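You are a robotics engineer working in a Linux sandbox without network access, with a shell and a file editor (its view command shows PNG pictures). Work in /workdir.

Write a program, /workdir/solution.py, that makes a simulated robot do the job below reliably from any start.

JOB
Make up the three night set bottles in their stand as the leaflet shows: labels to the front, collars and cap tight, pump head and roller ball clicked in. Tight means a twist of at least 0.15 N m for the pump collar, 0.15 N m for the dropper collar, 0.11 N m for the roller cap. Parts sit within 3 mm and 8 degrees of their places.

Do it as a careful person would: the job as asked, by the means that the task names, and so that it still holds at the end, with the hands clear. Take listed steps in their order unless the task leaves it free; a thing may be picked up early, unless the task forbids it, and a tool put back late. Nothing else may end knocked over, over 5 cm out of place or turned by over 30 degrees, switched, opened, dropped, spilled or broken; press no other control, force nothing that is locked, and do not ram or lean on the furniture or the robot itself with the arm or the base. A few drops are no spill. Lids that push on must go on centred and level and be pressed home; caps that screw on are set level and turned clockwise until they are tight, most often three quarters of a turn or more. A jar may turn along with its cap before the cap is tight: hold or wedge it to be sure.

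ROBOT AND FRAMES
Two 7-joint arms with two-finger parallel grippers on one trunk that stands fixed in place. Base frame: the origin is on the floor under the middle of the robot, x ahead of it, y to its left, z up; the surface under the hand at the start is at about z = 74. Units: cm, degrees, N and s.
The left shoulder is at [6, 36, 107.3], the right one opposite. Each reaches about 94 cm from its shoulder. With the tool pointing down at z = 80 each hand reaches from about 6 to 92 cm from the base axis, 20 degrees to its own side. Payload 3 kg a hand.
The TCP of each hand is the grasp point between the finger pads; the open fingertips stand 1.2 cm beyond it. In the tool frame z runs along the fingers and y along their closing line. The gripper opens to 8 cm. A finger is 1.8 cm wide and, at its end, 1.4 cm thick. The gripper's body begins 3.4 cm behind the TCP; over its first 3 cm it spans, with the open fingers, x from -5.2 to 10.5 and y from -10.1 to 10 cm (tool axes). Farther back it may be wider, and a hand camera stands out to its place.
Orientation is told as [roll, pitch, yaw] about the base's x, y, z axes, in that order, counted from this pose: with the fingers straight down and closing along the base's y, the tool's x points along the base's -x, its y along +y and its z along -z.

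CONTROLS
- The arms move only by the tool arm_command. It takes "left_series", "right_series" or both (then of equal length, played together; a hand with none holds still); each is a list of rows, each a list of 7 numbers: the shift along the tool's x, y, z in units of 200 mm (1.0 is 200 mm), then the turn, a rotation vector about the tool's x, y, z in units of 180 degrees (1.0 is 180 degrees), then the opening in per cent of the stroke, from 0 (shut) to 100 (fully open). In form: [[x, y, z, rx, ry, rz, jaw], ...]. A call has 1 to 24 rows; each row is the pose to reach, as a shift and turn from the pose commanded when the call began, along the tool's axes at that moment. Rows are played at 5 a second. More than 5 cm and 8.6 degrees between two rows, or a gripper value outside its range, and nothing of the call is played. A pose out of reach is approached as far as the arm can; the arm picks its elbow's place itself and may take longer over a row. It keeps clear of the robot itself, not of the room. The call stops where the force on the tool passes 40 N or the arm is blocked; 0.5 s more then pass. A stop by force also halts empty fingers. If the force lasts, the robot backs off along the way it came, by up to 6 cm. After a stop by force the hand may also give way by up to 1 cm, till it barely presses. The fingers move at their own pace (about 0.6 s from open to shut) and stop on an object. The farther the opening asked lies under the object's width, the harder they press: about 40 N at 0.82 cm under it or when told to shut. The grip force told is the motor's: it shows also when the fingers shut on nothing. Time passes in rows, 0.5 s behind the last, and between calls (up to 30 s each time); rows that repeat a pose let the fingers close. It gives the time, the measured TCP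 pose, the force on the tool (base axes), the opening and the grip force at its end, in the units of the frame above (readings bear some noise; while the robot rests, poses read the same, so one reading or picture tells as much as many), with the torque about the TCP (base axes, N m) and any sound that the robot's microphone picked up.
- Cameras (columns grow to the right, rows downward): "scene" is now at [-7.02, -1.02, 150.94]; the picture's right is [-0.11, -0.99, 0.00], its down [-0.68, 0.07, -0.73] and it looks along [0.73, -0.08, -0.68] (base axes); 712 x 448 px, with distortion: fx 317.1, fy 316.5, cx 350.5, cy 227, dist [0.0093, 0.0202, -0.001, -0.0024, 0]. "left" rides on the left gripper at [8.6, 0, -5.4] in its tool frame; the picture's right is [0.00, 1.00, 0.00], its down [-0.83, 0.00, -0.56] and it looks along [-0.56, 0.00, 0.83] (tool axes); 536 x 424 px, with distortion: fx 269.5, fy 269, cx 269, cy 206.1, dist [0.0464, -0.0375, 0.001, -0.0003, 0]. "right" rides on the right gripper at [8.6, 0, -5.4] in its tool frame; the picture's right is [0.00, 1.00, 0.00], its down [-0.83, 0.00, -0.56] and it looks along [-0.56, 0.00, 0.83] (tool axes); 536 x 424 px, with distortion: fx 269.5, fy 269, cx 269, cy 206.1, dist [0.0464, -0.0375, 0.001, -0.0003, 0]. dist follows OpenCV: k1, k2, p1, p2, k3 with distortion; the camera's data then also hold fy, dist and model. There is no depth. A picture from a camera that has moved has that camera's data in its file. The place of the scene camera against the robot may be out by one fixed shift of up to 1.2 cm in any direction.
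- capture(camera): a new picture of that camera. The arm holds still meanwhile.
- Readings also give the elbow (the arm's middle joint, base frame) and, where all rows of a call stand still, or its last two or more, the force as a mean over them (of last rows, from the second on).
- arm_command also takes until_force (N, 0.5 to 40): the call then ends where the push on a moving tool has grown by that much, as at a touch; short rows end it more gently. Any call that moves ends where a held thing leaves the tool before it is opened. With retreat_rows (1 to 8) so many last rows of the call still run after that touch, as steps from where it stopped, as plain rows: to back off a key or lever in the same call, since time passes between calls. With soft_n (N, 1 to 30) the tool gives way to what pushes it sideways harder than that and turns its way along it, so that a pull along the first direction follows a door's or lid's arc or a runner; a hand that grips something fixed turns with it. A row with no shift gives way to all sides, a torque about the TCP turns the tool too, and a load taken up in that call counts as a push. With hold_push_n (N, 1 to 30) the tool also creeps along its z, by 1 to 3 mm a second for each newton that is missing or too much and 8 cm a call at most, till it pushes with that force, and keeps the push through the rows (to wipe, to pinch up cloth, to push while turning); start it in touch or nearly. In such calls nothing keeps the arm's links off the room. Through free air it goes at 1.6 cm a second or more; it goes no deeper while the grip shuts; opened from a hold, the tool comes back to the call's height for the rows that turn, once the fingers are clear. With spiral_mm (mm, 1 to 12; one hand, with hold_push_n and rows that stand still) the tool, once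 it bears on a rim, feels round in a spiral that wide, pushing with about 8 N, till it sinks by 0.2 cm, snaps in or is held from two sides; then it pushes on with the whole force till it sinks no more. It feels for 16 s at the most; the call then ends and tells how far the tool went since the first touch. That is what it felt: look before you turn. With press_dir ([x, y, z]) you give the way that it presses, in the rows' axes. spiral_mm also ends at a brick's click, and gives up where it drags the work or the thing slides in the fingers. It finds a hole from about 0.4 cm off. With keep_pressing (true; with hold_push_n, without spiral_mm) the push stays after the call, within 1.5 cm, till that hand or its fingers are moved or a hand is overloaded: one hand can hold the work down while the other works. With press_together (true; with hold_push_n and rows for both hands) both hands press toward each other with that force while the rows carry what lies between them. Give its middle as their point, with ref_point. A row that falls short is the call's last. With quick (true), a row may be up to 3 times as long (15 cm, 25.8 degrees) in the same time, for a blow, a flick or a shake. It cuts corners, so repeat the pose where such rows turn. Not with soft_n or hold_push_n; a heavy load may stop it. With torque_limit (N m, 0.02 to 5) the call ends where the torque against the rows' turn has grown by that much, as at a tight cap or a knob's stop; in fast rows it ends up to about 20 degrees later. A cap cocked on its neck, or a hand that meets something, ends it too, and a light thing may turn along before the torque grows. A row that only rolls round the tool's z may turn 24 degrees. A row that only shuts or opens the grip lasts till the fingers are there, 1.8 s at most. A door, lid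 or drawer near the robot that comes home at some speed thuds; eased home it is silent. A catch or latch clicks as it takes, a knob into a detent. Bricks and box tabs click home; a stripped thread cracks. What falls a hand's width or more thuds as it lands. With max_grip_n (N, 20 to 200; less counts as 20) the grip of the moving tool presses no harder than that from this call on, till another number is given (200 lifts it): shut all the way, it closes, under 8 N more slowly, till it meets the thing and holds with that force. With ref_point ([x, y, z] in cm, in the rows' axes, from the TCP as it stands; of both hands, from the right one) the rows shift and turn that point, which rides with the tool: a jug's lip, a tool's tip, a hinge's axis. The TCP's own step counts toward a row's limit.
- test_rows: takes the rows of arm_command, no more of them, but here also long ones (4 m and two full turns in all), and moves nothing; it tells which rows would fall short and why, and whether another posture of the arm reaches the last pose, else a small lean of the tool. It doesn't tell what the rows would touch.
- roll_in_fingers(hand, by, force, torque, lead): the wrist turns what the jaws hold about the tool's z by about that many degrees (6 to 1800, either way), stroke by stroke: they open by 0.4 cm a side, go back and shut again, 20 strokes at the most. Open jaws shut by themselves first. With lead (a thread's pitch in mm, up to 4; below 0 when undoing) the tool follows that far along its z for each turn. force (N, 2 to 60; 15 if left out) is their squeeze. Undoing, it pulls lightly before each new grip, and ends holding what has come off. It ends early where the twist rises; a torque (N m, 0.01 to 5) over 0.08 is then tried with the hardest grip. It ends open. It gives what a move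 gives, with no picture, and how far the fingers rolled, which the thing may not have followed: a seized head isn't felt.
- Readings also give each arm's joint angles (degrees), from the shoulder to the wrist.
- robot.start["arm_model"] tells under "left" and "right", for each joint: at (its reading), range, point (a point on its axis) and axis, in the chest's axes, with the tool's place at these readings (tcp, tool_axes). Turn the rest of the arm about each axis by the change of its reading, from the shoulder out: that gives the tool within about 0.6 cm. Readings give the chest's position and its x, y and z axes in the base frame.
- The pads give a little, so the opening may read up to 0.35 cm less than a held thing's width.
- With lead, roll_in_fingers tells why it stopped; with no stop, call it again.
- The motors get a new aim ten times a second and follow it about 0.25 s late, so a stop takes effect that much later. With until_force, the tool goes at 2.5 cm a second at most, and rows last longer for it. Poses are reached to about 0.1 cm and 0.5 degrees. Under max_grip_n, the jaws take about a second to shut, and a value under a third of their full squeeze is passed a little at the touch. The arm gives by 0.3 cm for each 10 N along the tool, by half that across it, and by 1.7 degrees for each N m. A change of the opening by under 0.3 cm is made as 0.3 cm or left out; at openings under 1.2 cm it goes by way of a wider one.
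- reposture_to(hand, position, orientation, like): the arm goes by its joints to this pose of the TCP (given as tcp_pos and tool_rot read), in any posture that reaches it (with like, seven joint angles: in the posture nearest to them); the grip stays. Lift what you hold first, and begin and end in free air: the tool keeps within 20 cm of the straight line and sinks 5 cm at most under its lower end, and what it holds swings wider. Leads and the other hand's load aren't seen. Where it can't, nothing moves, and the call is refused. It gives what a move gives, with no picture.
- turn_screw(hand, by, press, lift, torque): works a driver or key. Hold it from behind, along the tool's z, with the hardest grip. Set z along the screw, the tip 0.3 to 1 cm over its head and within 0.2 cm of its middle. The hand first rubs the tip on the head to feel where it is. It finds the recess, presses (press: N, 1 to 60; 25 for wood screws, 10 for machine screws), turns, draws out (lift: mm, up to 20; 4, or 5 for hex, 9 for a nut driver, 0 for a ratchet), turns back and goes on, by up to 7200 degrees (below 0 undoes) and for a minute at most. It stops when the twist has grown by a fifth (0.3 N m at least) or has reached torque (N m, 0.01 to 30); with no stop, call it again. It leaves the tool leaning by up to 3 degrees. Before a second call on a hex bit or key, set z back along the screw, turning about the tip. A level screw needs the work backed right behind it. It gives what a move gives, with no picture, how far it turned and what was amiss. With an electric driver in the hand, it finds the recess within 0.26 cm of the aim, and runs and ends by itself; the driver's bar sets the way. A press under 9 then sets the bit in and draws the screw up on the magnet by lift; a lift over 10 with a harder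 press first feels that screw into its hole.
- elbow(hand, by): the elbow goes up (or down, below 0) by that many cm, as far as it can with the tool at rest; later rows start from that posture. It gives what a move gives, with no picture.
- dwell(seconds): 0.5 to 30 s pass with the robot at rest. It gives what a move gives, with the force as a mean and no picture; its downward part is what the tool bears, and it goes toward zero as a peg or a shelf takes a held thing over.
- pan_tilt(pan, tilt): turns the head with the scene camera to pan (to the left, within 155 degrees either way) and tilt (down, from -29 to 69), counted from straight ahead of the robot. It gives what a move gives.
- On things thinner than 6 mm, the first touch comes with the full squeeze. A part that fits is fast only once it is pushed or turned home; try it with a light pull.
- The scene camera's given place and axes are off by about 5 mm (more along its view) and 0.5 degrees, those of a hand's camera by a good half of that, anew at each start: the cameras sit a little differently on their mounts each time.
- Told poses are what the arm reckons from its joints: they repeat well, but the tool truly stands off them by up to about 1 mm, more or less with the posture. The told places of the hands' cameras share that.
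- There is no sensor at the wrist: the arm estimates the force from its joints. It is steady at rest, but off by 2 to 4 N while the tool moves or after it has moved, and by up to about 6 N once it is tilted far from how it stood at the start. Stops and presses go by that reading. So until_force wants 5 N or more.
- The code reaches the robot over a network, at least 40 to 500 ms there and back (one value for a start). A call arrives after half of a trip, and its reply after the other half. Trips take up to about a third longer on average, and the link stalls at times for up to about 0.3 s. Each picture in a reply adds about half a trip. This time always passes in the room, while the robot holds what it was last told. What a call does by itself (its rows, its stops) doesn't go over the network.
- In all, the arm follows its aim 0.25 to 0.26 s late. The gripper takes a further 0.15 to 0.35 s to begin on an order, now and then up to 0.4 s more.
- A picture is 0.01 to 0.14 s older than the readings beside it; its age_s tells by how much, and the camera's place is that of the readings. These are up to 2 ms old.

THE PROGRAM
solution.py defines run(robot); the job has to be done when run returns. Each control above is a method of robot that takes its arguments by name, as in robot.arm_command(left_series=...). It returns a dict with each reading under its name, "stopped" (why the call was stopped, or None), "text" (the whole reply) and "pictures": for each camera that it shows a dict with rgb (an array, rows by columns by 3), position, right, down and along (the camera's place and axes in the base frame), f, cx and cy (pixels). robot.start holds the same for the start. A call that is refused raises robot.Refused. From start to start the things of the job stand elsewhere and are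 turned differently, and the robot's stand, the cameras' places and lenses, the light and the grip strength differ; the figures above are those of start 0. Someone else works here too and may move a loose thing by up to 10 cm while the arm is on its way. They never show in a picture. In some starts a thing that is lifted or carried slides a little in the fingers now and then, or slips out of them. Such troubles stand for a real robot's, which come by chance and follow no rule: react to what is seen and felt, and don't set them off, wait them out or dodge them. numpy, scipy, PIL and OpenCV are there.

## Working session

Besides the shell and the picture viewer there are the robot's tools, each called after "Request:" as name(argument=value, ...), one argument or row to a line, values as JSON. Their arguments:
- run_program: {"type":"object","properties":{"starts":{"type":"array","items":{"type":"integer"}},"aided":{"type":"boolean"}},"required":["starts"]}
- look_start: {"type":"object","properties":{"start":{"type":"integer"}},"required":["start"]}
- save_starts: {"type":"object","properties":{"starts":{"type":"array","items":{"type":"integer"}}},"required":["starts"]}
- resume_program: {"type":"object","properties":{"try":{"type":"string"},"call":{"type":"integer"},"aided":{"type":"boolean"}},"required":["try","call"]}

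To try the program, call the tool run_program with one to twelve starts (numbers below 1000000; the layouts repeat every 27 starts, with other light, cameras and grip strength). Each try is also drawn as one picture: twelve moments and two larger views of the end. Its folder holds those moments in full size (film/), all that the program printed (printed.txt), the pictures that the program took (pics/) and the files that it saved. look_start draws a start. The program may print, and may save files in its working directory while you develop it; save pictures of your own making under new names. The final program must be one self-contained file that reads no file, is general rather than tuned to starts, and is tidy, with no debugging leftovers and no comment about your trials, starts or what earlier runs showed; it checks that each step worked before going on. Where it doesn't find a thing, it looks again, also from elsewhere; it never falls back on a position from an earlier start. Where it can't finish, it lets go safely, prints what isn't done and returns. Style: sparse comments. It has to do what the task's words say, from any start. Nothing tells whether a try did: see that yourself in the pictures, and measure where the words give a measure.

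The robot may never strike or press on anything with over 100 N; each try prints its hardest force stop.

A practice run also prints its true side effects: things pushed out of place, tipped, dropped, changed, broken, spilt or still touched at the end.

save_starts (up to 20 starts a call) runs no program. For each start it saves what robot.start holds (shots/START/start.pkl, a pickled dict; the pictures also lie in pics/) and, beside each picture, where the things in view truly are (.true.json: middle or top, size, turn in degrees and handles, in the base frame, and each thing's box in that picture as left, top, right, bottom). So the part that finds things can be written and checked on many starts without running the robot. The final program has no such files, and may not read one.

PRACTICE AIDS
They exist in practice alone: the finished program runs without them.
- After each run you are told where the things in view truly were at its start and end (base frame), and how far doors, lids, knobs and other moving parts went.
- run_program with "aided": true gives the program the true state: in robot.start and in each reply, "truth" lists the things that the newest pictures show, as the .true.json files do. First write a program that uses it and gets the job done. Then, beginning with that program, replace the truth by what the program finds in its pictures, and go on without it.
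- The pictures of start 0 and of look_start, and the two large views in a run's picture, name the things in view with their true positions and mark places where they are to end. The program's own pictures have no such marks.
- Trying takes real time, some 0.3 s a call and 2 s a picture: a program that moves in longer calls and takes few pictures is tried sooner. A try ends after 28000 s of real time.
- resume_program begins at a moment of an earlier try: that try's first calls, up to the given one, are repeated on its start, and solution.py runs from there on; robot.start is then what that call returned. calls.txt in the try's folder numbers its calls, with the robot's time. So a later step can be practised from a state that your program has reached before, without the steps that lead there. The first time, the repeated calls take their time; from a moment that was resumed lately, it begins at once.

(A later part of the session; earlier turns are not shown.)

```bash
cd /workdir/dev; cat job.py
```

```text
# height of the grip over the seat and its force while turning: the fingers slip on a tight thread before it can strip
TURNING = {"pump collar": (2.0, 20), "dropper collar": (2.5, 23), "roller cap": (2.6, 24)}
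CLICKING = ("pump head", "roller ball")


class Job(Bench):
    def __init__(self, robot):
        super().__init__(robot)
        self.taken_from = None

    def attempt(self, step, *arguments):
        for tries_left in reversed(range(6)):
            try:
                return step(*arguments)
            except Trouble as trouble:
                print(trouble)
                self.let_go()
                if not tries_left:
                    raise

    def let_go(self):
        """Puts a held thing back where it came from, and lifts the hands off the work."""
        for arm in self.arms:
            try:
                arm.ease()
                if arm.hold:
                    self.lift(arm)
                    self.put_down(arm, self.taken_from)
            except Trouble as trouble:
                print(trouble)
            self.release(arm)

    def choose_arm(self, name, goal):
        pos = self.things[name].pos
        arm = max(self.arms, key=lambda arm: (self.plan_grip(arm, name, goal)[0] > -0.4, arm.reach(pos)))
        self.give_way_to(arm)
        return arm

    def close_on(self, arm, name, pos, axes):
        part, body = PARTS[name], self.things[name]
        arm.opening = part.width + 1.4
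        self.travel(arm, np.r_[pos[:2], body.pos[2] + body.shape.bounds[1, 2] + 2.6], axes)
        if not self.still_there(name, [arm.look()]):
            raise Trouble(f"the {name} has moved")
        arm.move(pos + 0.3 * UP, axes, 1.0, until_force=10)
        arm.settle(pos, axes, within=0.05)
        arm.grip(part.force)
        if not -0.4 < arm.gap - part.width < 0.2:
            raise Trouble(f"the grip missed the {name}")
        arm.hold = Hold(name, body, arm.pos, arm.axes)

    def pick(self, arm, name, goal):
        ease, pos, axes = self.plan_grip(arm, name, goal)
        if ease < -0.8:
            raise Trouble(f"the {name} is out of reach")
        self.close_on(arm, name, pos, axes)
        self.taken_from = arm.load
        self.lift(arm)

    def lift(self, arm):
        arm.move(arm.pos + UP * (1 + length_below(arm.hold.name)), step=1.5)

    def check_load(self, arm, view):
        """Notes it if the held thing has slid in the fingers, and tells whether it has."""
        body, frame = arm.load, tool_axes(arm.yaw)
        pivot = (arm.pos - body.pos) @ body.axes
        snap(body, [view], (0, 0, (-0.3, 1.8)), 0.06, [(0, angle, 0) for angle in (-6, -3, 0, 3, 6)], frame=frame, pivot=pivot)
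        fit(body, [view], (0.03, 0.03, 0.2), (0.3, 3), 0.3, frame=frame, pivot=pivot)
        slid = abs(body.world(pivot)[2] - arm.pos[2]) > 0.25
        if slid:
            arm.hold = Hold(arm.hold.name, body, arm.pos, arm.axes)
        return slid

    def hover(self, arm, goal):
        """Brings the held thing over its goal; returns the view from there."""
        rise = PARTS[arm.hold.name].entry + 3
        goal = self.best_turn(arm, arm.hold, goal, rise)[1]
        self.travel(arm, *arm.hold.tool_pose(goal.moved(rise * UP)))
        view = arm.look()
        self.check_load(arm, view)
        return view

    def lower(self, arm, goal, rest):
        """Sets the held thing down on its goal, feeling round for the way in where it catches."""
        name = arm.hold.name
        if name in ROUND:
            goal = goal.moved(spin=arm.load.yaw - goal.yaw)
        height, tip = PARTS[name].entry, -length_below(name)
        for k in range(14):
            pos, axes = arm.hold.tool_pose(goal)
            start = pos + about_z(137.5 * k) @ (0.055 * math.sqrt(k), 0, height + 0.25)
            arm.move(start + 0.25 * UP, axes, 1.0)
            arm.settle(start, axes, arm.hold.offset + arm.hold.axes @ (tip * UP))
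            arm.touch_down(pos[2], 14 if name == "pump head" else 6)
            if arm.pos[2] - pos[2] > rest + 0.25:
                self.check_load(arm, arm.look())
            if name in BOTTLES and arm.load.pos[2] - goal.pos[2] > 0.25:
                arm.stay(2, hold_push_n=8, spiral_mm=3, press_dir=list(-arm.axes[2]))
                arm.ease()
                arm.touch_down(arm.hold.tool_pose(goal)[0][2])
            height = arm.load.pos[2] - goal.pos[2]
            if height < rest + 0.25:
                return
        raise Trouble(f"the {name} doesn't go in")

    def release(self, arm):
        """Opens a little, and rises clear of what was between the fingers."""
        if arm.hold:
            name, load = arm.hold.name, arm.load
            if name == "stand":
                self.follow(name, Body(load.shape, np.r_[load.pos[:2], arm.level], about_z(load.yaw)))
            else:
                self.things[name] = load
        if arm.opening == 0:
            arm.ease()
            arm.open(arm.gap + 1.0)
            arm.shift(3 * UP)

    def put_down(self, arm, goal):
        self.hover(arm, goal)
        self.lower(arm, goal, 0.0)
        self.release(arm)

    def bring_stand_near(self):
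        """Moves the empty stand if the arms can't work on it upright where it is."""
        if self.reach_round(self.stand) > 2.5 and abs(wrap(self.stand.yaw + 90)) < 30:
            return
        arm = self.choose_arm("stand", self.stand)
        self.find_stand(arm)
        goal = self.place_for_stand(self.see(arm, self.stand.pos - (10, 0, 0), 34, 0))
        if goal is None:
            raise Trouble("there is no free place for the stand")
        arm = self.choose_arm("stand", goal)
        self.inspect(arm, "serum bottle")
        goal.pos[2] = arm.level
        self.pick(arm, "stand", goal)
        self.put_down(arm, goal)
        self.find_stand(arm)
        if apart(self.stand.pos, goal.pos) > 1.5:
            raise Trouble("the stand isn't where it was to go")

    def fit_part(self, name):
        if name not in self.things:
            self.search(name)
        arm = self.choose_arm(name, self.place_of(name))
        if name not in self.mounted:
            self.mount(arm, name)
        if name == "pump collar":
            self.start_thread(arm)
        if name in TURNING:
            self.screw(arm, name)
        elif not self.sits(arm, name, PARTS[name].rest * (name == "pump stem")):
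            self.mounted.remove(name)
            raise Trouble(f"the {name} doesn't sit right")

    def mount(self, arm, name):
        if name not in HOLDERS and self.plan_grip(arm, name, self.place_of(name))[0] < 0.2:
            spot = self.free_spot(arm, name)
            self.measure(arm, name)
            self.pick(arm, name, spot)
            self.put_down(arm, spot)
        self.inspect(arm, name)
        self.measure(arm, name)
        self.pick(arm, name, self.place_of(name))
        if not self.still_there("stand", [self.hover(arm, self.place_of(name))]):
            self.inspect(arm, name)
            self.hover(arm, self.place_of(name))
        arm.sounds = ""
        self.lower(arm, self.place_of(name), PARTS[name].rest)
        if name in CLICKING:
            self.click_in(arm, name)
        self.release(arm)
        self.mounted.append(name)

    def click_in(self, arm, name):
        for force in (22, 30, 38, 40):
            if "snap" not in arm.sounds:
                arm.shift(-2.4 * UP, 0.1, until_force=force)
                arm.ease()
        if "snap" not in arm.sounds:
            raise Trouble(f"the {name} doesn't click in")

    def sits(self, arm, name, proud=0.0):
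        """Looks whether a part sits in its place, level and the right way round."""
        views, body = self.inspect(arm, name), self.things[name]
        snap(body, views, (0.2, 0.2, (-0.6, 1.5)), 0.1, others=self.assembly)
        share = fit(body, views, 0.1, 2, 0 if name in ROUND else 3, self.assembly)
        if name in BOTTLES:
            turn_label_right(name, body, views)
        place = self.place_of(name)
        return (share > 0.3 and apart(body.pos, place.pos) < 0.3 and -0.3 < body.pos[2] - place.pos[2] < proud + 0.3
                and body.tilt < 8 and (name in ROUND or abs(wrap(body.yaw - place.yaw)) < 8))

    def bottle_rose(self, arm, lift):
        bottle, view = self.things["lotion bottle"], arm.look()
        others = [self.stand] + [self.things[name].moved(lift * UP) for name in ("pump stem", "pump collar")]
        scores = [fit(bottle.moved(rise * UP), [view], 0.1, 1, 1, others) for rise in (0, lift)]
        return scores[1] > scores[0]

    def start_thread(self, arm):
        """The stem sits too tight for the collar to reach its thread; let fall together, they sink far enough now and then."""
        for k in range(80):
            stem = self.things["pump stem"]
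            pos, axes = stem.world((0, 0, 1.95)), tool_axes(self.stand.yaw + 90)
            arm.opening = 2.4
            if k == 0:
                self.travel(arm, pos + 2.5 * UP, axes)
            arm.move(pos + 0.3 * UP, axes, 1.5)
            arm.settle(pos, axes, within=0.08)
            arm.grip(40)
            if not 0.95 < arm.gap < 1.28:
                self.release(arm)
                self.level_collar(arm)
                continue
            arm.move(pos + 1.2 * UP, axes, 0.5)
            if self.bottle_rose(arm, arm.pos[2] - pos[2]):
                arm.touch_down(pos[2])
                self.release(arm)
                return
            top = self.things["lotion bottle"].world((0, 0.08, 12.85 + DROPS[k % len(DROPS)]))
            arm.move(top + 0.3 * UP, axes, 1.0)
            arm.settle(top, axes, within=0.05)
            arm.open(2.4)
            self.after_drop(arm)
        raise Trouble("the pump collar doesn't find its thread")

    def after_drop(self, arm):
        view, collar = arm.look(), self.place_of("pump collar")
        snap(collar, [view], (0, 0, (-0.3, 1.5)), 0.06, others=self.assembly[:-1])
        fit(collar, [view], (0.05, 0.05, 0.2), 5, 0, self.assembly[:-1])
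        if collar.tilt > 7 or collar.pos[2] > self.place_of("pump collar").pos[2] + 0.3:
            self.level_collar(arm)

    def level_collar(self, arm):
        pos = self.things["lotion bottle"].world((0, 0, 11.4))
        for yaw in (-45 * arm.sign, 45 * arm.sign):
            arm.opening, axes = 5.0, tool_axes(self.stand.yaw + 90 + yaw)
            self.travel(arm, pos + 4 * UP, axes)
            arm.move(pos, axes, 1.0, until_force=10)
            arm.grip(30)
            arm.touch_down(pos[2] - 0.5)
            self.release(arm)

    def sweep(self, arm, name, pos):
        """The yaws between which the hand can turn a cap without meeting the other bottles."""
        obstacles, runs = self.obstacles(arm, at=pos), [[]]
        for yaw in arm.middle_yaw(pos) + np.arange(-135, 136, 5):
            if obstacles.room(pos, tool_axes(yaw), PARTS[name].width + 1.0) > 0.25:
                runs[-1].append(yaw)
            else:
                runs.append([])
        run = max(runs, key=len)[1:-1]
        if len(run) < 9:
            raise Trouble(f"there is no room to turn the {name}")
        yaws = sorted(run, key=abs)[:31]
        return max(yaws), min(yaws)

    def screw(self, arm, name):
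        """Turns a cap stroke by stroke, bearing down so that the stand stays, till the twist stays high and the cap is down."""
        (height, force), bottle, twists = TURNING[name], bottle_of(name), []
        self.inspect(arm, name)
        for stroke in range(30):
            pos = self.things[bottle].world((0, 0, BOTTLES[bottle][5] - 1.25 + height))
            first, last = self.sweep(arm, name, pos)
            arm.opening = PARTS[name].width + 1.0
            if arm.pos[2] > pos[2] + 1:
                self.travel(arm, pos + 4.5 * UP, tool_axes(first))
                arm.move(pos + 0.3 * UP, tool_axes(first), 1.0, until_force=10)
            else:
                arm.roll(arm.yaw - first, 20)
            arm.settle(pos, tool_axes(first), within=0.04)
            arm.grip(force)
            if not -0.4 < arm.gap - PARTS[name].width < 0.2:
                raise Trouble(f"the grip missed the {name}")
            arm.shift(-0.6 * UP, 0.3)
            tight = False
            while arm.yaw > last + 5 and not tight:
                arm.roll(min(12, arm.yaw - last), 7)
                twists.append(arm.twist)
                tight = len(twists) > 6 and np.mean(twists[-6:]) > 0.25
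            arm.ease()
            arm.open(PARTS[name].width + 1.0)
            if not self.track_stand([arm.look()], (BOTTLES[bottle][0], 0, 0), 60 if tight or max(twists[-3:]) > 0.2 else 3):
                self.inspect(arm, name)
            if tight:
                self.things[name] = self.place_of(name)
                if self.sits(arm, name):
                    return
                twists = []
        raise Trouble(f"the {name} doesn't get tight")


DROPS = (3.0, 4.25, 5.5, 3.5, 4.75, 6.0, 4.0, 5.25, 3.25, 4.5, 5.75, 3.75, 5.0)


def run(robot):
    job = Job(robot)
    open_steps = list(PARTS)[1:]
    try:
        job.attempt(job.survey)
        job.attempt(job.bring_stand_near)
        while open_steps:
            job.attempt(job.fit_part, open_steps[0])
            open_steps.pop(0)
    except Trouble:
        print("Not done:", ", ".join(open_steps))
    for arm in job.arms:
        try:
            job.park(arm)
        except Trouble as trouble:
            print(trouble)
```

```bash
cd /workdir/dev; cat dbg.py mkres.py x1.py tr.py mk.sh
```

```text
import pickle as _pk, time as _time, builtins as _bi
np.set_printoptions(suppress=True, linewidth=200, precision=2)
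_LOG = open("log.txt", "w")
_N = [0]
_TR = {}
_JOB = [None]
NAMES={'bottle stand':'stand','dropper pipette':'pipette','left serum tray':'left tray','right serum tray':'right tray'}
def log(*a):
    _bi.print(f"[{_N[0]}]", *a, file=_LOG, flush=True)
def print(*a):
    log("!!", *a); MAX_TROUBLES[0] -= 1
    if str(a[0]).startswith("Not done"): _bi.print(*a)
def seed_truth(t):
    t = t or []
    for x in (t if isinstance(t, list) else t["things"]): _TR[NAMES.get(x["name"], x["name"])] = dict(x, n=_N[0])
_call = Arm.call
class Abort(BaseException): pass
LIMIT = [2200]; _T0 = []; MAX_TROUBLES = [6]
def _dcall(self, control, **k):
    _N[0] += 1
    if not _T0: _T0.append(self.readings["t"])
    if self.readings["t"] - _T0[0] > LIMIT[0] or MAX_TROUBLES[0] < 0: raise Abort()
    try: r = _call(self, control, **k)
    except Trouble as e: log("  CALL FAILED", control, e); raise
    seed_truth(r.get("truth"))
    opts = {a: b for a, b in k.items() if not a.endswith("_series")}
    extra = [l for l in r["text"].split("\n") if not l.startswith(("t:", "left_", "right_", "chest", "head pan", "left joints", "right joints", "pictures"))]
    if control != "capture":
        log(f"  {r['t']:.0f}s {self.side[0]} {control[:4]}{len(k.get(self.side + '_series', []))} {opts or ''} p{self.pos} r{r[self.side + '_tool_rot']} F{r[self.side + '_ft_force']} Tz{r[self.side + '_ft_torque'][2]} g{self.gap}/{r[self.side + '_grasp_force']}", *extra)
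    else:
        p = r["pictures"][k["camera"]]; j = _JOB[0]
        state = dict(things={n: (b.pos, b.axes) for n, b in j.things.items()}, mounted=list(j.mounted), hold=self.hold and (self.hold.name, self.hold.offset, self.hold.axes), level=self.level)
        _pk.dump((dict(p, rgb=cv2.imencode(".png", p["rgb"])[1]), dict({a: b for a, b in self.readings.items() if a not in ("pictures", "text", "arm_model")}, state=state), self.side, self.mount, self.eye_in_tool), open(f"v{_N[0]:04d}.pkl", "wb"))
        log("  capture", k["camera"])
    return r
Arm.call = _dcall
def truth_body(name):
    t = _TR[name]; p = np.array(t["centre"], float); R = about_z(t["yaw"])
    p[2] -= {"stand": 1.4, "lotion bottle": 5, "serum bottle": 4, "eye gel bottle": 3.6, "pump collar": .9, "dropper collar": .9, "roller cap": 1.6, "pump head": .9, "pump stem": -2.6, "pipette": -1.4, "roller ball": .3}.get(name, p[2] - 74)
    if name == "pump head": p += R @ [0, .75, 0]
    return Body(None, p, R)
def err(name, body):
    if name not in _TR or body is None: return f"{None if body is None else body.pos}"
    t = truth_body(name)
    return f"{body.pos} e{body.pos - t.pos}" + ("" if name in ROUND else f" eyaw {wrap(body.yaw - t.yaw):.1f}") + f" tilt {body.tilt:.1f}/{_TR[name].get('tilt')}" + (" STALE" if _TR[name]["n"] < _N[0] - 3 else "")
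_LAST = {}
def _note(fname):
    f = globals()[fname]
    def g(*a, **k):
        r = f(*a, **k); _LAST.setdefault(fname, []).append(round(float(r), 2)); return r
    globals()[fname] = g
for _f in ("fit", "likeness", "calibrate_on_stand", "calibrate_on_pads"): _note(_f)
def _hook(cls, m, after=None):
    f = getattr(cls, m, None)
    if f is None: return
    def g(self, *a, **k):
        names = [x for x in a if isinstance(x, str)]; saved = dict(_LAST); _LAST.clear()
        if after is None: log("==", m, *names)
        try: r = f(self, *a, **k)
        except Trouble:
            if after: log("-- FAILED", m, *names, {a: b[-4:] for a, b in _LAST.items()})
            raise
        if after: log("--", m, *names, after(self, r, *a), *[f"{a[:4]}{b[-4:]}" for a, b in _LAST.items()])
        _LAST.clear(); _LAST.update(saved)
        return r
    setattr(cls, m, g)
for _m in ("survey", "bring_stand_near", "fit_part", "search", "let_go", "screw", "start_thread", "level_collar", "click_in", "put_down", "stand_up"): _hook(Job, _m)
_hook(Job, "calibrate", lambda j, r, a: f"{a.side} {a.mount} {err('stand', j.stand)}")
_hook(Job, "find_things", lambda j, r, a, c, v: "".join(f"\n     {n} {j.scores.get(n, 0):.2f} {err(n, b)}" for n, b in j.things.items() if apart(b.pos, c) < 20 and 'holder' not in n))
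_hook(Job, "measure", lambda j, r, a, n: err(n, j.things[n]))
_hook(Job, "still_there", lambda j, r, n, v: r)
_hook(Job, "find_stand", lambda j, r, a: err("stand", j.stand))
_hook(Job, "track_stand", lambda j, r, *a: f"{r} {err('stand', j.stand)}")
_hook(Job, "inspect", lambda j, r, a, n: " | ".join(f"{m[:7]} {err(m, j.things[m])}" for m in j.mounted if bottle_of(m) == bottle_of(n)))
_hook(Job, "check_load", lambda j, r, a, v: f"{a.hold.name} {r} {err(a.hold.name, a.load)}")
_hook(Job, "lower", lambda j, r, a, g, rest: f"{a.hold.name} left {a.load.pos[2] - g.pos[2]:.2f} {a.load.pos - g.pos}")
_hook(Job, "sits", lambda j, r, a, n, *x: f"{r} miss {j.things[n].pos - j.place_of(n).pos} {err(n, j.things[n])}")
_hook(Job, "bottle_rose", lambda j, r, a, l: f"{r} true {_TR.get('lotion bottle', {}).get('foot_top_z')}")
_hook(Job, "after_drop", lambda j, r, a: f"h {a.pos[2] - j.things['lotion bottle'].pos[2] - 12.85:.2f} true {_TR.get('pump collar', {}).get('centre')} t{_TR.get('pump collar', {}).get('tilt')}")
_hook(Job, "pick", lambda j, r, a, n, g: f"{a.side} yaw {a.yaw:.0f} pitch {math.degrees(math.asin(a.axes[2, 0])):.0f} gap {a.gap}")
_init = Job.__init__
def _dinit(self, robot):
    _init(self, robot); _JOB[0] = self; seed_truth(robot.start.get("truth"))
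Job.__init__ = _dinit
_run = run
def run(robot):
    try: _run(robot)
    except Abort: log("ABORTED"); _bi.print("ABORTED")
    except Exception as e:
        import traceback; log(traceback.format_exc()); _bi.print("CRASH", repr(e)[:200])
    log("END", *[f"\n  {n} {t['centre']} y{t['yaw']} t{t.get('tilt')}" for n, t in _TR.items()])
"""mkres.py RUN CALL X.py : solution.py that resumes with the job's state as of the last capture before CALL and runs X.py's experiment(job)"""
import sys, glob, pickle, subprocess, numpy as np
run, call, x = sys.argv[1], int(sys.argv[2]), sys.argv[3]
caps = [f for f in sorted(glob.glob(f"/workdir/runs/{run}/v*.pkl")) if int(f[-8:-4]) <= call]
arms = {}
for f in caps[::-1]:
    p, r, side, mount, eye = pickle.load(open(f, "rb"))
    if f == caps[-1]: state = r["state"]
    if side not in arms and f != caps[0]: arms[side] = (list(map(float, mount)), list(map(float, eye)), float(r["state"]["level"]))
    if len(arms) == 2: break
start = pickle.load(open(f"/workdir/shots/{int(run.split('start')[1]) % 27}/start.pkl", "rb"))
tol = lambda v: np.asarray(v).tolist()
model = {s: {k: tol(v) for k, v in m.items()} for s, m in start["arm_model"].items() if s in ("left", "right")}
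things = {n: (tol(p), tol(a)) for n, (p, a) in state["things"].items()}
hold = state["hold"] and (state["hold"][0], tol(state["hold"][1]), tol(state["hold"][2]))
open("/workdir/dev/res.py", "w").write(f'''
_ARMS = {arms!r}
_MODEL = {model!r}
_THINGS = {things!r}
def _run(robot):
    class P:
        start = dict(robot.start, arm_model=_MODEL, pictures={{s: dict(position=np.zeros(3)) for s in ("left", "right")}})
        def __getattr__(self, k): return getattr(robot, k)
    job = Job(P())
    for a in job.arms:
        m, e, a.level = _ARMS[a.side]; a.mount, a.eye_in_tool = np.array(m), np.array(e)
        a.opening = 0.0 if a.readings[a.side + "_grasp_force"] > 5 else a.gap
    job.things = {{n: Body(SHAPES[n.split()[-1] if n in TRAYS else n], p, x) for n, (p, x) in _THINGS.items()}}
    job.mounted = {state["mounted"]!r}
    job.scores = {{n: 0.4 for n in job.things}}
    job.old_hold = {hold!r}
    experiment(job)
def TT(a, *names):
    a.look(); log("TRUE", *[f"{{n[:8]}} {{_TR[n]['centre']}} {{_TR[n]['foot_top_z']}} y{{_TR[n]['yaw']}} t{{_TR[n]['tilt']}} |" for n in names or ("pump collar", "pump stem", "lotion bottle")])
''')
subprocess.run(["/workdir/dev/mk.sh", "dbg.py", "res.py", x])
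print(state["mounted"], hold and hold[0])
def bear(a, force, base, axes):
    for _ in range(5):
        miss = a.force - base - force * UP
        if np.linalg.norm(miss) < 2.5: break
        step = np.clip(miss / 18, -.8, .8); spin = rotvec(axes @ a.axes.T)
        if a.play([(step * k / 3, spin * k / 3) for k in (1, 2, 3)])["stopped"]: break

def experiment(job):
    LIMIT[0] = 500
    a, b = job.arms; D = np.array([-.17, .05, -1])
    C = np.array([73.40, 10.75, 85.4])
    a.opening = 0; a.move(C + UP * 16, tool_axes(0))
    H = tool_axes(0, -90)
    b.opening = 5.5
    r = b.call("reposture_to", hand="right", position=list(C + (-14, -3, 5)), orientation=[0, -85, 0])
    b.move(C + (-8, 0, 1), H)
    b.move(C + (-3, 0, 0), H, 2)
    G = C + (-.2, -.05, -.3)
    b.move(G, H, 1, until_force=10)
    for variant in ("top", "thin", "thick"):
        A = tool_axes(30)
        a.opening = dict(top=0, thin=1.3, thick=1.8)[variant]
        P = np.r_[C[:2], dict(top=89.55, thin=88.35, thick=87.62)[variant]]
        a.move(C + UP * 6, A, 2); a.move(P + UP * .5, A, 1); a.settle(P + UP * .4, A, within=.05)
        if variant != "top": a.opening = dict(thin=.7, thick=1.4)[variant]; a.stay(3)
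        fa = a.force
        a.shift(-UP * .9, .1, until_force=6)
        if variant != "top": a.grip(200)
        bear(a, 15, fa, A); TT(a)
        b.settle(G, H, within=.06); fb = b.force; b.grip(200); TT(a)
        bear(b, 34, fb, H); bear(a, 32, fa, A); bear(b, 36, fb, H); TT(a)
        for sgn in (-1, 1, -1, 1):
            r = a.play([(.15 * min(k / 2, 1, (16 - k) / 2) * np.array([math.cos(k * .8), math.sin(k * .8), 0]), UP * sgn * 4 * k) for k in range(1, 17)]); log(variant, r["right_ft_force"], r["right_tcp_pos"]); TT(a)
            if r["stopped"]: break
        bear(b, 0, fb, H); b.open(5.5); bear(a, 2, fa, a.axes)
        if variant != "top": a.open(2)
        a.shift(UP * 2); a.call("dwell", seconds=3); TT(a); log("RESULT", variant, _TR["pump collar"]["centre"])
        if _TR["pump collar"]["centre"][2] < 85.26: break
import sys, glob, pickle
run, lo, hi = sys.argv[1], int(sys.argv[2]), int(sys.argv[3]); names = sys.argv[4:]
for f in sorted(glob.glob(f"/workdir/runs/{run}/v*.pkl")):
    n = int(f[-8:-4])
    if lo <= n <= hi:
        r = pickle.load(open(f, "rb"))[1]; t = r.get("truth") or []
        t = t if isinstance(t, list) else t["things"]
        print(n, *[f"{x['name'][:8]} {x['centre']} {x['foot_top_z']} y{x['yaw']} t{x.get('tilt')} |" for x in t if any(k in x["name"] for k in names)])
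#!/bin/bash
cd /workdir/dev; ./build.sh core.py shapes.py arm.py calib.py find.py bench.py job.py "$@"
```

```bash
cd /workdir/runs; for r in 019_start3 032_start3 033_start3 047_start3; do echo "=== $r"; ls $r | head -20 | tr '\n' ' '; echo; wc -l $r/*.txt; done; sed -n 1,80p 032_start3/log.txt | cut -c1-260
```

```text
=== 019_start3
calls.txt film film.png log.txt pics printed.txt solution.py v0010.pkl v0012.pkl v0014.pkl v0017.pkl v0020.pkl v0022.pkl v0032.pkl v0037.pkl v0039.pkl v0045.pkl v0051.pkl v0057.pkl 
  185 019_start3/calls.txt
   79 019_start3/log.txt
    0 019_start3/printed.txt
  264 total
=== 032_start3
calls.txt film film.png log.txt pics printed.txt solution.py v0005.pkl v0007.pkl v0009.pkl v0011.pkl v0019.pkl v0021.pkl v0027.pkl v0029.pkl v0036.pkl v0038.pkl v0045.pkl 
  230 032_start3/calls.txt
   87 032_start3/log.txt
    0 032_start3/printed.txt
  317 total
=== 033_start3
calls.txt film film.png log.txt pics printed.txt solution.py v0010.pkl v0012.pkl v0024.pkl v0026.pkl v0036.pkl v0038.pkl v0051.pkl v0053.pkl v0062.pkl v0064.pkl v0068.pkl 
  233 033_start3/calls.txt
   91 033_start3/log.txt
    0 033_start3/printed.txt
  324 total
=== 047_start3
calls.txt film film.png log.txt pics printed.txt solution.py v0007.pkl v0009.pkl v0011.pkl v0013.pkl v0015.pkl v0017.pkl v0019.pkl v0021.pkl v0023.pkl v0025.pkl v0027.pkl v0029.pkl v0031.pkl 
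  276 047_start3/calls.txt
   66 047_start3/log.txt
    0 047_start3/printed.txt
  342 total
[1]   302s l arm_1  p[73.42 10.54 87.53] r[0.2, 0.1, 74.8] F[-0.9, -0.8, -1.2] Tz0.09 g4.62/0.0 stops so far: 1, the hardest at 56 N
[2]   303s l arm_3  p[73.44 10.58 85.78] r[0.2, 0.1, 74.8] F[0.4, -0.7, 1.5] Tz0.03 g4.62/0.1 stops so far: 1, the hardest at 56 N
[3]   304s l arm_2  p[73.43 10.6  85.55] r[0.2, 0.1, 74.8] F[-0.2, 0.3, 3.0] Tz-0.07 g4.62/0.0 stops so far: 1, the hardest at 56 N
[4]   306s l arm_4 {'max_grip_n': 60} p[73.43 10.63 85.51] r[-0.2, -0.1, 75.2] F[-0.8, 0.6, 1.8] Tz-0.16 g3.1/31.9 stops so far: 1, the hardest at 56 N
[5]   capture left
[5] TRUE pump collar [73.4, 10.6, 85.2] [84.3, 86.1] -145.0 0 {}
[5] TRUE pump stem [73.6, 10.6, 82.9] [77.7, 88.1] -48.0 1 {}
[5] TRUE lotion bottle [73.4, 10.6, 79.8] [74.8, 84.8] -95.0 0 {}
[6]   307s l arm_24 {'torque_limit': 0.3} p[73.46 10.6  85.51] r[-0.2, 0.0, 68.5] F[-2.2, -1.0, -0.3] Tz0.11 g3.1/31.9 stops so far: 1, the hardest at 56 N stopped in row 3 (left hand): the torque grew by the amount asked; the commanded pose is now the measure
[6] TURNED 6.699650932909066 None [0.13, -0.02, 0.11]
[7]   capture left
[7] TRUE pump collar [73.5, 10.6, 85.2] [84.3, 86.1] -151.0 1 {}
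[7] TRUE pump stem [73.6, 10.6, 82.9] [77.7, 88.1] -50.0 1 {}
[7] TRUE lotion bottle [73.4, 10.6, 79.8] [74.8, 84.8] -95.0 1 {}
[8]   313s l arm_24 {'torque_limit': 0.45} p[73.44 10.58 85.39] r[-0.5, 0.1, -27.1] F[-1.2, 0.3, -1.4] Tz0.04 g3.1/31.8 stops so far: 1, the hardest at 56 N
[8] TURNED 95.59912731366407 None [-0.02, -0.06, 0.04]
[9]   capture left
[9] TRUE pump collar [73.4, 10.6, 85.1] [84.2, 86.0] 113.0 0 {}
[9] TRUE pump stem [73.6, 10.5, 82.8] [77.6, 88.0] -69.0 2 {}
[9] TRUE lotion bottle [73.4, 10.6, 79.8] [74.8, 84.8] -96.0 0 {}
[10]   319s l arm_24 {'torque_limit': 0.6} p[73.43 10.62 85.33] r[-0.4, 0.2, -123.2] F[-4.6, -1.8, 1.0] Tz-0.01 g3.1/32.4 stops so far: 1, the hardest at 56 N
[10] TURNED 96.09947640308566 None [0.4, -0.02, -0.01]
[11]   capture left
[11] TRUE pump collar [73.4, 10.6, 85.0] [84.1, 85.9] 17.0 0 {}
[11] TRUE pump stem [73.5, 10.6, 82.7] [77.5, 88.0] -78.0 2 {}
[11] TRUE lotion bottle [73.4, 10.6, 79.8] [74.8, 84.8] -96.0 0 {}
[12]   320s l arm_3  p[73.49 10.59 85.34] r[-0.4, 0.3, -123.2] F[-3.5, -0.9, 2.2] Tz-0.05 g4.4/0.0 stops so far: 1, the hardest at 56 N
[13]   324s l arm_18  p[73.44 10.54 85.31] r[-0.5, 0.2, -24.3] F[-0.7, 0.0, 2.0] Tz-0.08 g4.4/0.1 stops so far: 1, the hardest at 56 N
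[14]   328s l arm_18  p[73.53 10.66 85.36] r[0.2, 0.1, 75.0] F[-0.1, 0.1, 0.7] Tz-0.06 g4.4/0.0 stops so far: 1, the hardest at 56 N
[15]   329s l arm_2  p[73.49 10.55 85.34] r[0.1, 0.1, 75.0] F[-2.9, -0.9, 0.9] Tz0.04 g4.4/0.0 stops so far: 1, the hardest at 56 N
[16]   330s l arm_2  p[73.4  10.59 85.39] r[0.1, 0.1, 75.0] F[-0.6, -1.3, 1.6] Tz0.02 g4.4/0.0 stops so far: 1, the hardest at 56 N
[17]   332s l arm_4 {'max_grip_n': 60} p[73.38 10.59 85.39] r[0.3, -0.1, 75.0] F[-1.0, -0.2, 1.3] Tz-0.04 g3.13/31.4 stops so far: 1, the hardest at 56 N
[18]   338s l arm_24 {'torque_limit': 0.8} p[73.42 10.62 85.33] r[0.6, -0.4, -20.7] F[-1.3, -0.1, 0.9] Tz-0.03 g3.13/31.7 stops so far: 1, the hardest at 56 N
[18] TURNED 95.69633469400051 None [-0.14, 0.04, -0.03]
[19]   capture left
[19] TRUE pump collar [73.5, 10.6, 84.9] [84.0, 85.8] -79.0 0 {}
[19] TRUE pump stem [73.6, 10.6, 82.7] [77.4, 87.9] -98.0 2 {}
[19] TRUE lotion bottle [73.5, 10.6, 79.8] [74.8, 84.8] -97.0 0 {}
[20]   343s l arm_24 {'torque_limit': 1.0} p[73.45 10.63 85.26] r[0.5, -0.5, -117.0] F[-0.7, -2.3, 1.5] Tz0.01 g3.13/31.7 stops so far: 1, the hardest at 56 N
[20] TURNED 96.29982553078945 None [0.16, 0.21, 0.01]
[21]   capture left
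[21] TRUE pump collar [73.4, 10.6, 84.9] [84.0, 85.8] -174.0 0 {}
[21] TRUE pump stem [73.6, 10.5, 82.6] [77.3, 87.8] -111.0 2 {}
[21] TRUE lotion bottle [73.4, 10.6, 79.8] [74.8, 84.8] -96.0 0 {}
[22]   345s l arm_3  p[73.45 10.63 85.25] r[0.5, -0.5, -117.0] F[-0.6, -2.5, 1.3] Tz0.0 g4.43/0.0 stops so far: 1, the hardest at 56 N
[23]   349s l arm_17  p[73.41 10.58 85.19] r[0.2, -0.6, -21.1] F[-2.7, 0.0, 1.5] Tz-0.08 g4.43/0.1 stops so far: 1, the hardest at 56 N
[24]   353s l arm_17  p[73.44 10.55 85.31] r[-0.1, -0.2, 75.3] F[-1.4, -2.0, -0.8] Tz-0.12 g4.43/0.0 stops so far: 1, the hardest at 56 N
[25]   355s l arm_4 {'max_grip_n': 60} p[73.41 10.69 85.28] r[-0.1, -0.2, 75.2] F[-0.4, -3.0, -0.3] Tz-0.07 g3.1/31.9 stops so far: 1, the hardest at 56 N
[26]   361s l arm_24 {'torque_limit': 1.0} p[73.47 10.64 85.21] r[0.1, -0.1, -20.8] F[-2.1, -1.8, 1.4] Tz0.05 g3.1/32.1 stops so far: 1, the hardest at 56 N
[26] TURNED 95.99947640149024 None [0.35, -0.14, 0.05]
[27]   capture left
[27] TRUE pump collar [73.4, 10.7, 84.8] [83.9, 85.7] 89.0 0 {}
[27] TRUE pump stem [73.6, 10.6, 82.5] [77.3, 87.7] -129.0 2 {}
[27] TRUE lotion bottle [73.4, 10.6, 79.8] [74.8, 84.8] -96.0 1 {}
[28]   366s l arm_24 {'torque_limit': 1.3} p[73.48 10.61 85.1 ] r[0.2, -0.4, -116.5] F[-0.6, -0.1, 0.4] Tz0.27 g3.1/32.1 stops so far: 1, the hardest at 56 N
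[28] TURNED 95.6987782752835 None [-0.08, -0.01, 0.27]
[29]   capture left
[29] TRUE pump collar [73.5, 10.6, 84.7] [83.8, 85.6] -6.0 0 {}
[29] TRUE pump stem [73.6, 10.6, 82.4] [77.2, 87.7] -144.0 1 {}
[29] TRUE lotion bottle [73.5, 10.6, 79.8] [74.8, 84.8] -97.0 0 {}
[30]   368s l arm_3  p[73.48 10.61 85.1 ] r[0.2, -0.4, -117.0] F[-0.5, 0.2, 0.5] Tz0.11 g4.4/0.0 stops so far: 1, the hardest at 56 N
[31]   372s l arm_17  p[73.45 10.66 85.09] r[0.2, -0.3, -20.5] F[-0.6, -0.2, 1.9] Tz0.04 g4.4/0.0 stops so far: 1, the hardest at 56 N
[32]   376s l arm_17  p[73.49 10.5  85.15] r[-0.2, 0.0, 74.8] F[-2.3, -1.5, 0.8] Tz-0.2 g4.4/0.1 stops so far: 1, the hardest at 56 N
[33]   377s l arm_2  p[73.45 10.58 85.11] r[-0.2, -0.1, 74.7] F[-2.0, -1.6, 1.0] Tz0.17 g4.4/0.1 stops so far: 1, the hardest at 56 N
[34]   378s l arm_4 {'max_grip_n': 60} p[73.44 10.58 85.1 ] r[-0.4, -0.1, 74.7] F[-0.9, -1.4, 1.0] Tz0.08 g3.08/31.9 stops so far: 1, the hardest at 56 N
[35]   384s l arm_24 {'torque_limit': 1.3} p[73.5  10.64 85.04] r[-0.2, 0.4, -21.2] F[1.9, -0.4, 1.1] Tz0.3 g3.05/31.5 stops so far: 1, the hardest at 56 N
[35] TURNED 95.89790559958116 None [0.17, -0.07, 0.3]
[36]   capture left
[36] TRUE pump collar [73.4, 10.6, 84.6] [83.7, 85.6] -97.0 0 {}
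[36] TRUE pump stem [73.6, 10.6, 82.4] [77.1, 87.6] -142.0 1 {}
[36] TRUE lotion bottle [73.4, 10.6, 79.8] [74.8, 84.8] -97.0 0 {}
[37]   389s l arm_24 {'torque_limit': 1.3} p[73.42 10.6  84.97] r[0.1, 0.3, -117.3] F[-0.3, -2.3, 2.7] Tz-0.09 g3.05/31.5 stops so far: 1, the hardest at 56 N
[37] TURNED 96.1019198546451 None [0.3, -0.01, -0.09]
[38]   capture left
[38] TRUE pump collar [73.5, 10.6, 84.6] [83.6, 85.5] 167.0 0 {}
[38] TRUE pump stem [73.6, 10.6, 82.3] [77.0, 87.5] -144.0 1 {}
[38] TRUE lotion bottle [73.5, 10.6, 79.8] [74.8, 84.8] -97.0 0 {}
[39]   391s l arm_3  p[73.43 10.6  84.97] r[0.1, 0.3, -117.3] F[-0.2, -2.1, 2.7] Tz-0.17 g4.35/0.0 stops so far: 1, the hardest at 56 N
[40]   395s l arm_17  p[73.38 10.65 84.95] r[-0.2, 0.3, -21.1] F[-2.8, -1.7, 1.5] Tz-0.08 g4.35/0.1 stops so far: 1, the hardest at 56 N
[41]   399s l arm_17  p[73.44 10.56 84.95] r[0.3, -0.3, 74.9] F[-1.7, -2.4, 0.2] Tz0.06 g4.35/0.1 stops so far: 1, the hardest at 56 N
```

```bash
cd /workdir/runs; cut -c1-250 019_start3/log.txt | sed -n 1,79p; sed -n '/^def run/,$p' 019_start3/solution.py | tail -70
```

```text
[1]   200s l arm_1  p[73.44 10.51 87.73] r[0.0, 0.1, -4.4] F[-1.4, 0.2, 1.1] Tz0.05 g1.08/18.3
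[2]   201s l arm_2  p[73.44 10.54 87.51] r[0.0, 0.1, -4.4] F[-0.2, -0.8, 1.0] Tz-0.12 g1.08/18.8
[3]   202s l arm_4 {'max_grip_n': 40} p[73.44 10.54 87.51] r[0.0, 0.1, -4.4] F[-0.2, -0.7, 1.0] Tz-0.13 g1.08/31.8
[4]   203s l arm_2  p[73.44 10.54 87.47] r[0.0, 0.1, -4.4] F[-0.9, -0.3, 2.5] Tz0.01 g1.08/31.9
[5]   204s l arm_2  p[73.45 10.54 87.51] r[0.0, 0.1, -4.4] F[0.3, 0.5, 0.6] Tz0.02 g1.08/31.8
[6]   205s l arm_2  p[73.45 10.55 87.49] r[0.0, 0.1, -4.4] F[-0.7, -1.6, 1.4] Tz0.1 g1.08/31.5
[7]   206s l arm_2  p[73.4  10.55 87.53] r[0.0, 0.1, -4.4] F[0.8, -1.0, 2.2] Tz0.12 g1.08/32.0
[8]   208s l arm_4 {'max_grip_n': 80} p[73.39 10.55 87.51] r[0.0, 0.1, -4.4] F[0.6, -1.0, 2.2] Tz0.11 g1.08/32.4
[9]   213s l arm_24  p[73.52 10.57 87.14] r[-0.2, -0.2, -4.3] F[0.0, 0.6, 33.3] Tz0.11 g1.08/31.7
[10]   capture left
[10] TRUE pump stem [73.5, 10.5, 83.1] [77.9, 88.3] -77.0 1 {}
[10] TRUE lotion bottle [73.4, 10.5, 79.8] [74.8, 84.8] -95.0 0 {}
[11]   214s l arm_5  p[73.52 10.57 87.14] r[-0.2, -0.1, -4.3] F[-0.1, 0.6, 33.5] Tz0.11 g1.08/31.9
[12]   capture left
[12] TRUE pump stem [73.5, 10.5, 83.1] [77.9, 88.3] -77.0 1 {}
[13]   216s l arm_3  p[73.68 10.5  87.19] r[-0.1, -0.2, -4.3] F[-3.0, 1.8, 6.3] Tz0.06 g1.08/31.5 stops so far: 1, the hardest at 56 N stopped in row 2 (left hand): the force on the tool passed its limit at 56 N (the readings are from after the stop)
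[14]   capture left
[14] TRUE pump stem [73.6, 10.5, 83.1] [77.9, 88.4] -77.0 1 {}
[14] TRUE lotion bottle [73.4, 10.5, 79.8] [74.8, 84.9] -94.0 1 {}
[15]   218s l arm_3  p[73.69 10.52 87.2 ] r[-0.1, -0.2, -4.3] F[-1.4, 1.3, 1.4] Tz-0.04 g1.97/0.1 stops so far: 1, the hardest at 56 N
[16]   219s l arm_4  p[73.63 10.58 91.04] r[-0.1, -0.2, -4.3] F[-1.1, -1.0, -1.3] Tz-0.2 g1.97/0.0 stops so far: 1, the hardest at 56 N
[17]   capture left
[17] TRUE pump stem [73.5, 10.6, 83.1] [77.9, 88.4] -74.0 2 {}
[18]   220s l arm_2  p[73.65 10.54 94.93] r[-0.1, -0.2, -4.3] F[-1.0, -0.5, 0.9] Tz0.06 g7.99/0.1 stops so far: 1, the hardest at 56 N
[19]   223s l arm_10  p[68.62 37.73 89.61] r[-0.3, 0.0, -60.0] F[-0.6, -0.6, -0.2] Tz-0.05 g7.99/0.1 stops so far: 1, the hardest at 56 N
[20]   capture left
[21]   226s l arm_11  p[68.19 37.02 89.55] r[-0.1, 0.0, 0.0] F[-1.4, 0.5, 1.0] Tz-0.05 g7.99/0.1 stops so far: 1, the hardest at 56 N
[22]   capture left
[22] PICK pump collar share 0.7247544527053833 [69.057 36.983 74.408] d [ 0.057 -0.017 -0.004] -90.0000000000001
[23]   228s l arm_1  p[69.   36.99 89.53] r[-0.1, 0.0, -0.1] F[-2.2, -1.4, 2.2] Tz-0.11 g4.59/0.0 stops so far: 1, the hardest at 56 N
[24]   230s l arm_7  p[69.12 37.07 76.48] r[0.5, -0.3, -0.1] F[-1.5, -0.7, 3.6] Tz0.08 g4.59/0.1 stops so far: 1, the hardest at 56 N
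[25]   230s l arm_2  p[68.99 36.89 76.16] r[-0.1, 0.1, 0.3] F[-0.4, -0.6, -0.4] Tz-0.17 g4.59/0.0 stops so far: 1, the hardest at 56 N
[26]   231s l arm_2  p[69.1  36.97 76.19] r[-0.1, 0.1, 0.3] F[-1.1, -1.3, 1.2] Tz-0.17 g4.59/0.1 stops so far: 1, the hardest at 56 N
[27]   233s l arm_4 {'max_grip_n': 40} p[69.1  37.   76.19] r[-0.1, 0.1, 0.3] F[-1.3, -1.3, 1.3] Tz-0.17 g3.13/32.1 stops so far: 1, the hardest at 56 N
[27] grasp [ 0.04  -0.014  1.782]
[28]   234s l arm_4  p[69.1  37.   78.15] r[-0.1, 0.1, 0.3] F[-1.0, -0.1, 2.2] Tz0.17 g3.13/32.3 stops so far: 1, the hardest at 56 N
[29]   237s l arm_9  p[69.06 37.02 97.05] r[-0.1, 0.1, 0.3] F[2.1, -1.6, -0.3] Tz-0.1 g3.13/32.4 stops so far: 1, the hardest at 56 N
[30]   240s l arm_14  p[73.43 10.57 97.03] r[-0.2, 0.3, 75.3] F[-0.9, 0.0, 1.9] Tz-0.15 g3.13/32.1 stops so far: 1, the hardest at 56 N
[31]   241s l arm_3  p[73.33 10.59 92.59] r[-0.1, 0.3, 75.9] F[1.1, -1.5, 0.1] Tz-0.07 g3.13/32.0 stops so far: 1, the hardest at 56 N
[32]   capture left
[32] HELD pump collar moved [ 0.106 -0.009 -0.158] [ 0. -2.  0.] score 0.52 0.54 gap 3.13
[33]   243s l arm_3  p[73.4  10.63 90.71] r[0.0, -0.2, 75.9] F[-1.3, 0.0, 2.6] Tz-0.01 g3.13/32.3 stops so far: 1, the hardest at 56 N
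[34]   244s l arm_2  p[73.41 10.62 90.33] r[0.1, -0.2, 75.9] F[-2.4, -1.6, 1.0] Tz-0.03 g3.13/31.4 stops so far: 1, the hardest at 56 N
[34] hover miss [-0.006  0.028  0.216]
[35]   246s l arm_9 {'until_force': 6} p[73.45 10.65 87.64] r[0.1, -0.2, 75.9] F[-0.6, -1.0, 2.3] Tz-0.01 g3.13/31.9 stops so far: 1, the hardest at 56 N
[36]   251s l arm_19 {'until_force': 6} p[73.51 10.63 86.24] r[0.1, -0.2, 75.9] F[-0.5, -0.4, 2.8] Tz0.01 g3.13/31.8 stops so far: 1, the hardest at 56 N stopped in row 19 (left hand): the force on the tool changed by as much as was asked; the comman
[36] DOWN pump collar left 0.03
[37]   capture left
[37] TRUE pump collar [73.5, 10.5, 85.4] [84.4, 86.3] -14.0 0 {}
[38]   256s l arm_24 {'hold_push_n': 10, 'torque_limit': 0.4} p[73.47 10.52 86.21] r[0.4, -0.1, -164.3] F[-3.0, 1.4, 9.7] Tz-0.03 g3.13/32.0 stops so far: 1, the hardest at 56 N
[39]   capture left
[39] TRUE pump collar [73.6, 10.5, 85.3] [84.4, 86.3] 105.0 0 {}
[39] TRUE pump stem [73.6, 10.6, 83.1] [77.9, 88.3] -102.0 0 {}
[39] TRUE lotion bottle [73.5, 10.6, 79.8] [74.8, 84.9] -95.0 1 {}
[40]   258s l arm_3  p[73.55 10.49 86.2 ] r[0.3, -0.2, -164.4] F[-0.9, -0.1, -0.3] Tz0.07 g4.24/0.1 stops so far: 1, the hardest at 56 N
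[41]   263s l arm_21  p[73.47 10.57 85.69] r[0.5, -0.1, -44.4] F[-2.8, 1.7, 4.1] Tz-0.21 g4.24/0.1 stops so far: 1, the hardest at 56 N
[42]   268s l arm_21  p[73.58 10.5  86.19] r[0.0, 0.1, 75.8] F[-2.4, 0.8, 0.7] Tz0.01 g4.24/0.1 stops so far: 1, the hardest at 56 N
[43]   269s l arm_4 {'max_grip_n': 40} p[73.58 10.5  86.19] r[0.0, 0.1, 75.7] F[-2.5, 0.5, 0.5] Tz0.01 g3.13/32.2 stops so far: 1, the hardest at 56 N
[44]   275s l arm_24 {'hold_push_n': 20, 'torque_limit': 0.4} p[73.67 10.5  85.97] r[0.2, 0.6, -164.0] F[-6.4, 3.4, 20.7] Tz0.23 g3.16/31.7 stops so far: 1, the hardest at 56 N
[45]   capture left
[45] TRUE pump collar [73.6, 10.5, 85.3] [84.4, 86.3] -133.0 1 {}
[45] TRUE pump stem [73.7, 10.6, 83.1] [77.8, 88.3] -121.0 1 {}
[45] TRUE lotion bottle [73.5, 10.5, 79.8] [74.8, 84.9] -95.0 1 {}
[46]   278s l arm_3  p[73.76 10.51 86.03] r[0.2, 0.6, -164.0] F[-3.2, -0.7, -1.2] Tz0.04 g4.24/0.0 stops so far: 1, the hardest at 56 N
[47]   282s l arm_21  p[73.54 10.54 84.88] r[-0.1, 1.3, -44.2] F[-1.2, 0.1, 2.8] Tz-0.15 g4.24/0.1 stops so far: 1, the hardest at 56 N
[48]   287s l arm_21  p[73.74 10.54 85.96] r[-0.1, 0.3, 75.3] F[-0.7, -0.8, 0.4] Tz0.0 g4.24/0.1 stops so far: 1, the hardest at 56 N
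[49]   289s l arm_4 {'max_grip_n': 40} p[73.73 10.52 85.96] r[-0.1, 0.3, 75.4] F[-0.5, -1.7, 0.2] Tz-0.06 g3.16/32.2 stops so far: 1, the hardest at 56 N
[50]   292s l arm_24 {'hold_push_n': 28, 'torque_limit': 0.4} p[73.92 10.41 85.49] r[-0.5, 0.0, 20.8] F[-4.0, -1.3, 3.7] Tz-0.11 g3.1/30.5 stops so far: 1, the hardest at 56 N stopped in row 6 (left hand): the torque grew by the amount asked; the com
[51]   capture left
[51] TRUE pump collar [73.9, 10.4, 85.3] [84.2, 86.3] -146.0 3 {}
[51] TRUE pump stem [73.9, 10.4, 83.0] [77.7, 88.2] -50.0 2 {}
[51] TRUE lotion bottle [73.6, 10.5, 79.9] [74.8, 85.0] -94.0 3 {}
[52]   293s l arm_3  p[73.92 10.44 85.38] r[-0.5, -0.1, 20.8] F[-1.2, -0.3, 0.3] Tz-0.04 g4.21/0.0 stops so far: 1, the hardest at 56 N
[53]   296s l arm_10  p[73.95 10.42 85.37] r[0.0, 0.1, 75.8] F[-1.3, -0.3, 1.1] Tz0.15 g4.21/0.0 stops so far: 1, the hardest at 56 N
[54]   298s l arm_4 {'max_grip_n': 40} p[73.92 10.41 85.38] r[0.3, 0.1, 75.8] F[-3.7, -0.6, 2.0] Tz-0.02 g3.13/32.2 stops so far: 1, the hardest at 56 N
[55]   299s l arm_3  p[73.96 10.42 85.37] r[-0.2, -0.1, 75.8] F[-1.7, -1.0, 1.8] Tz-0.06 g4.02/0.1 stops so far: 1, the hardest at 56 N
[56]   300s l arm_4  p[73.9  10.42 89.38] r[-0.2, -0.1, 75.8] F[0.8, 0.1, -1.0] Tz-0.09 g4.02/0.1 stops so far: 1, the hardest at 56 N
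[57]   capture left
[57] TRUE pump collar [73.4, 10.6, 85.2] [84.3, 86.1] -145.0 0 {}
            A = about_z(yaw) @ held[2].T
            return pos - A @ (held[1] + held[2] @ lead), A
        P, A = goal()
        a.move([P[0], P[1], max(a.pos[2], P[2] + 3)], A, 3); a.move(P + UP * 2.5, A, 2)
        held = in_hand(a, held, a.look())
        P, A = goal(); P = P + UP * lift
        a.move(P + UP * .25, A, 1); a.settle(P, A, held[1] + held[2] @ lead)
        log("hover miss", world(a, held).world(lead) - pos)
        return held

    def measure(a, name, yaw, floor=93):
        b = placed[name]; s = stand[a]; H = BOTTLES[name][5]
        a.opening = 8
        vs = views(a, b.world((0, 0, H - 1)), yaw, floor)
        b.pos = s.world((BOTTLES[name][0], 0, POCKET_FLOOR)); b.axes = s.axes.copy()
        sh = fit(b, vs, (.05, .05, .1), 1, 1, [s] + list(placed.values()), reaches=(4, 3, 2, 2, 1.5))
        log("BOTTLE", name, (b.pos - s.pos) @ s.axes, "mouth", (b.world((0, 0, H)) - s.pos) @ s.axes, sh); T(name)
        return b.world((0, 0, H))

    def down(a, held, goal_z, push=8, spiral=3):
        left = lambda: world(a, held).pos[2] - goal_z
        if left() > 2.5: a.shift([0, 0, 1.5 - left()], .3, until_force=6)
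        r = a.shift([0, 0, -min(left() + .4, 2.4)], .1, until_force=6); log("DOWN", held[0], "left", round(left(), 2))
        if not r["stopped"]: r = a.shift([0, 0, -max(left(), 0) - .4], .1, until_force=6); log("DOWN", held[0], "left", round(left(), 2))
        if left() > .25:
            a.look(); T(held[0])
            a.stay(2, hold_push_n=push, spiral_mm=spiral); log("SPIRAL", held[0], "left", round(left(), 2))
            r = a.shift([0, 0, -min(max(left(), 0) + .4, 2.4)], .1, until_force=6); log("DOWN", held[0], "left", round(left(), 2))
        a.look(); T(held[0])

    def leave(a, name, width):
        a.open(width + .8); a.shift([0, 0, 4], 1); a.look(); T(name)

    def put_bottle(a, name, yaw_off, depth):
        at, half, sh, neck, bore, H, _ = BOTTLES[name]
        held = pick(a, name, sh - depth, _TR[name]["yaw"] + 90 + yaw_off, 2 * half, 30, False)
        s = stand[a]
        held = hover(a, held, s.world((at, 0, STAND_TOP)), s.yaw, np.zeros(3))
        down(a, held, s.pos[2] + POCKET_FLOOR); leave(a, name, 2 * half)
        placed[name] = world(a, held)

    def insert(a, name, mouth, height, width, lead, yaw, goal, force=20, pickyaw=0, **k):
        for _ in range(3):
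            try: held = pick(a, name, height, pickyaw, width, force, name != "pump head"); break
            except Trouble as e: log("SLIP", e); a.open(8); a.look(); T(name)
        w = world(a, held)
        held = hover(a, held, mouth, w.yaw + yaw - a.yaw if name != "pump head" else yaw, np.array([0, 0, -lead]))
        down(a, held, goal, **k)
        return held

    def roll(a, name, by, torque, n=3):
        for i in range(n):
            r = a.call("roll_in_fingers", hand=a.side, by=by, force=15, torque=torque, lead=3); a.opening = a.gap; a.look(); T(name)
            if "stopped:" in r["text"]: break

    a = L; sy = stand[a].yaw + 90; mouth = stand[a].world((-6.4, 0, 10.82)); a.opening = 0
    a.shift([0, 0, .5]); a.settle(np.array([73.47, 10.55, 87.5]), a.axes); a.grip(40)
    done = lambda: _TR["pump stem"]["foot_top_z"][0] < 77.3
    A = tool_axes(sy); P = np.array([73.41, 10.56, 87.5]); a.settle(P, A); a.grip(80)
    a.play([(np.array([-.3, .08, -2.5]) * (i + 1) / 24, np.array([0, .6, 0]) * (i + 1) / 24) for i in range(24)]); a.look(); T("pump stem", "lotion bottle")
    a.stay(5); a.look(); T("pump stem")
    if not done():
        a.shift([-.3, .08, -2.6], 1.3); a.look(); T("pump stem", "lotion bottle")
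    leave(a, "pump stem", 1.2)
    if not done():
        held = insert(a, "pump collar", mouth + UP * 3.5, 1.75, 3.2, 0, sy + 80, mouth[2] - .4, force=40)
        for f in (10, 20, 28):
            a.play([(np.zeros(3), UP * -10 * (i + 1)) for i in range(24)], hold_push_n=f, torque_limit=.4); a.look(); T("pump collar", "pump stem", "lotion bottle")
            a.open(4.2); a.move(a.pos, tool_axes(sy + 80)); a.grip(40)
        leave(a, "pump collar", 3.2)
```

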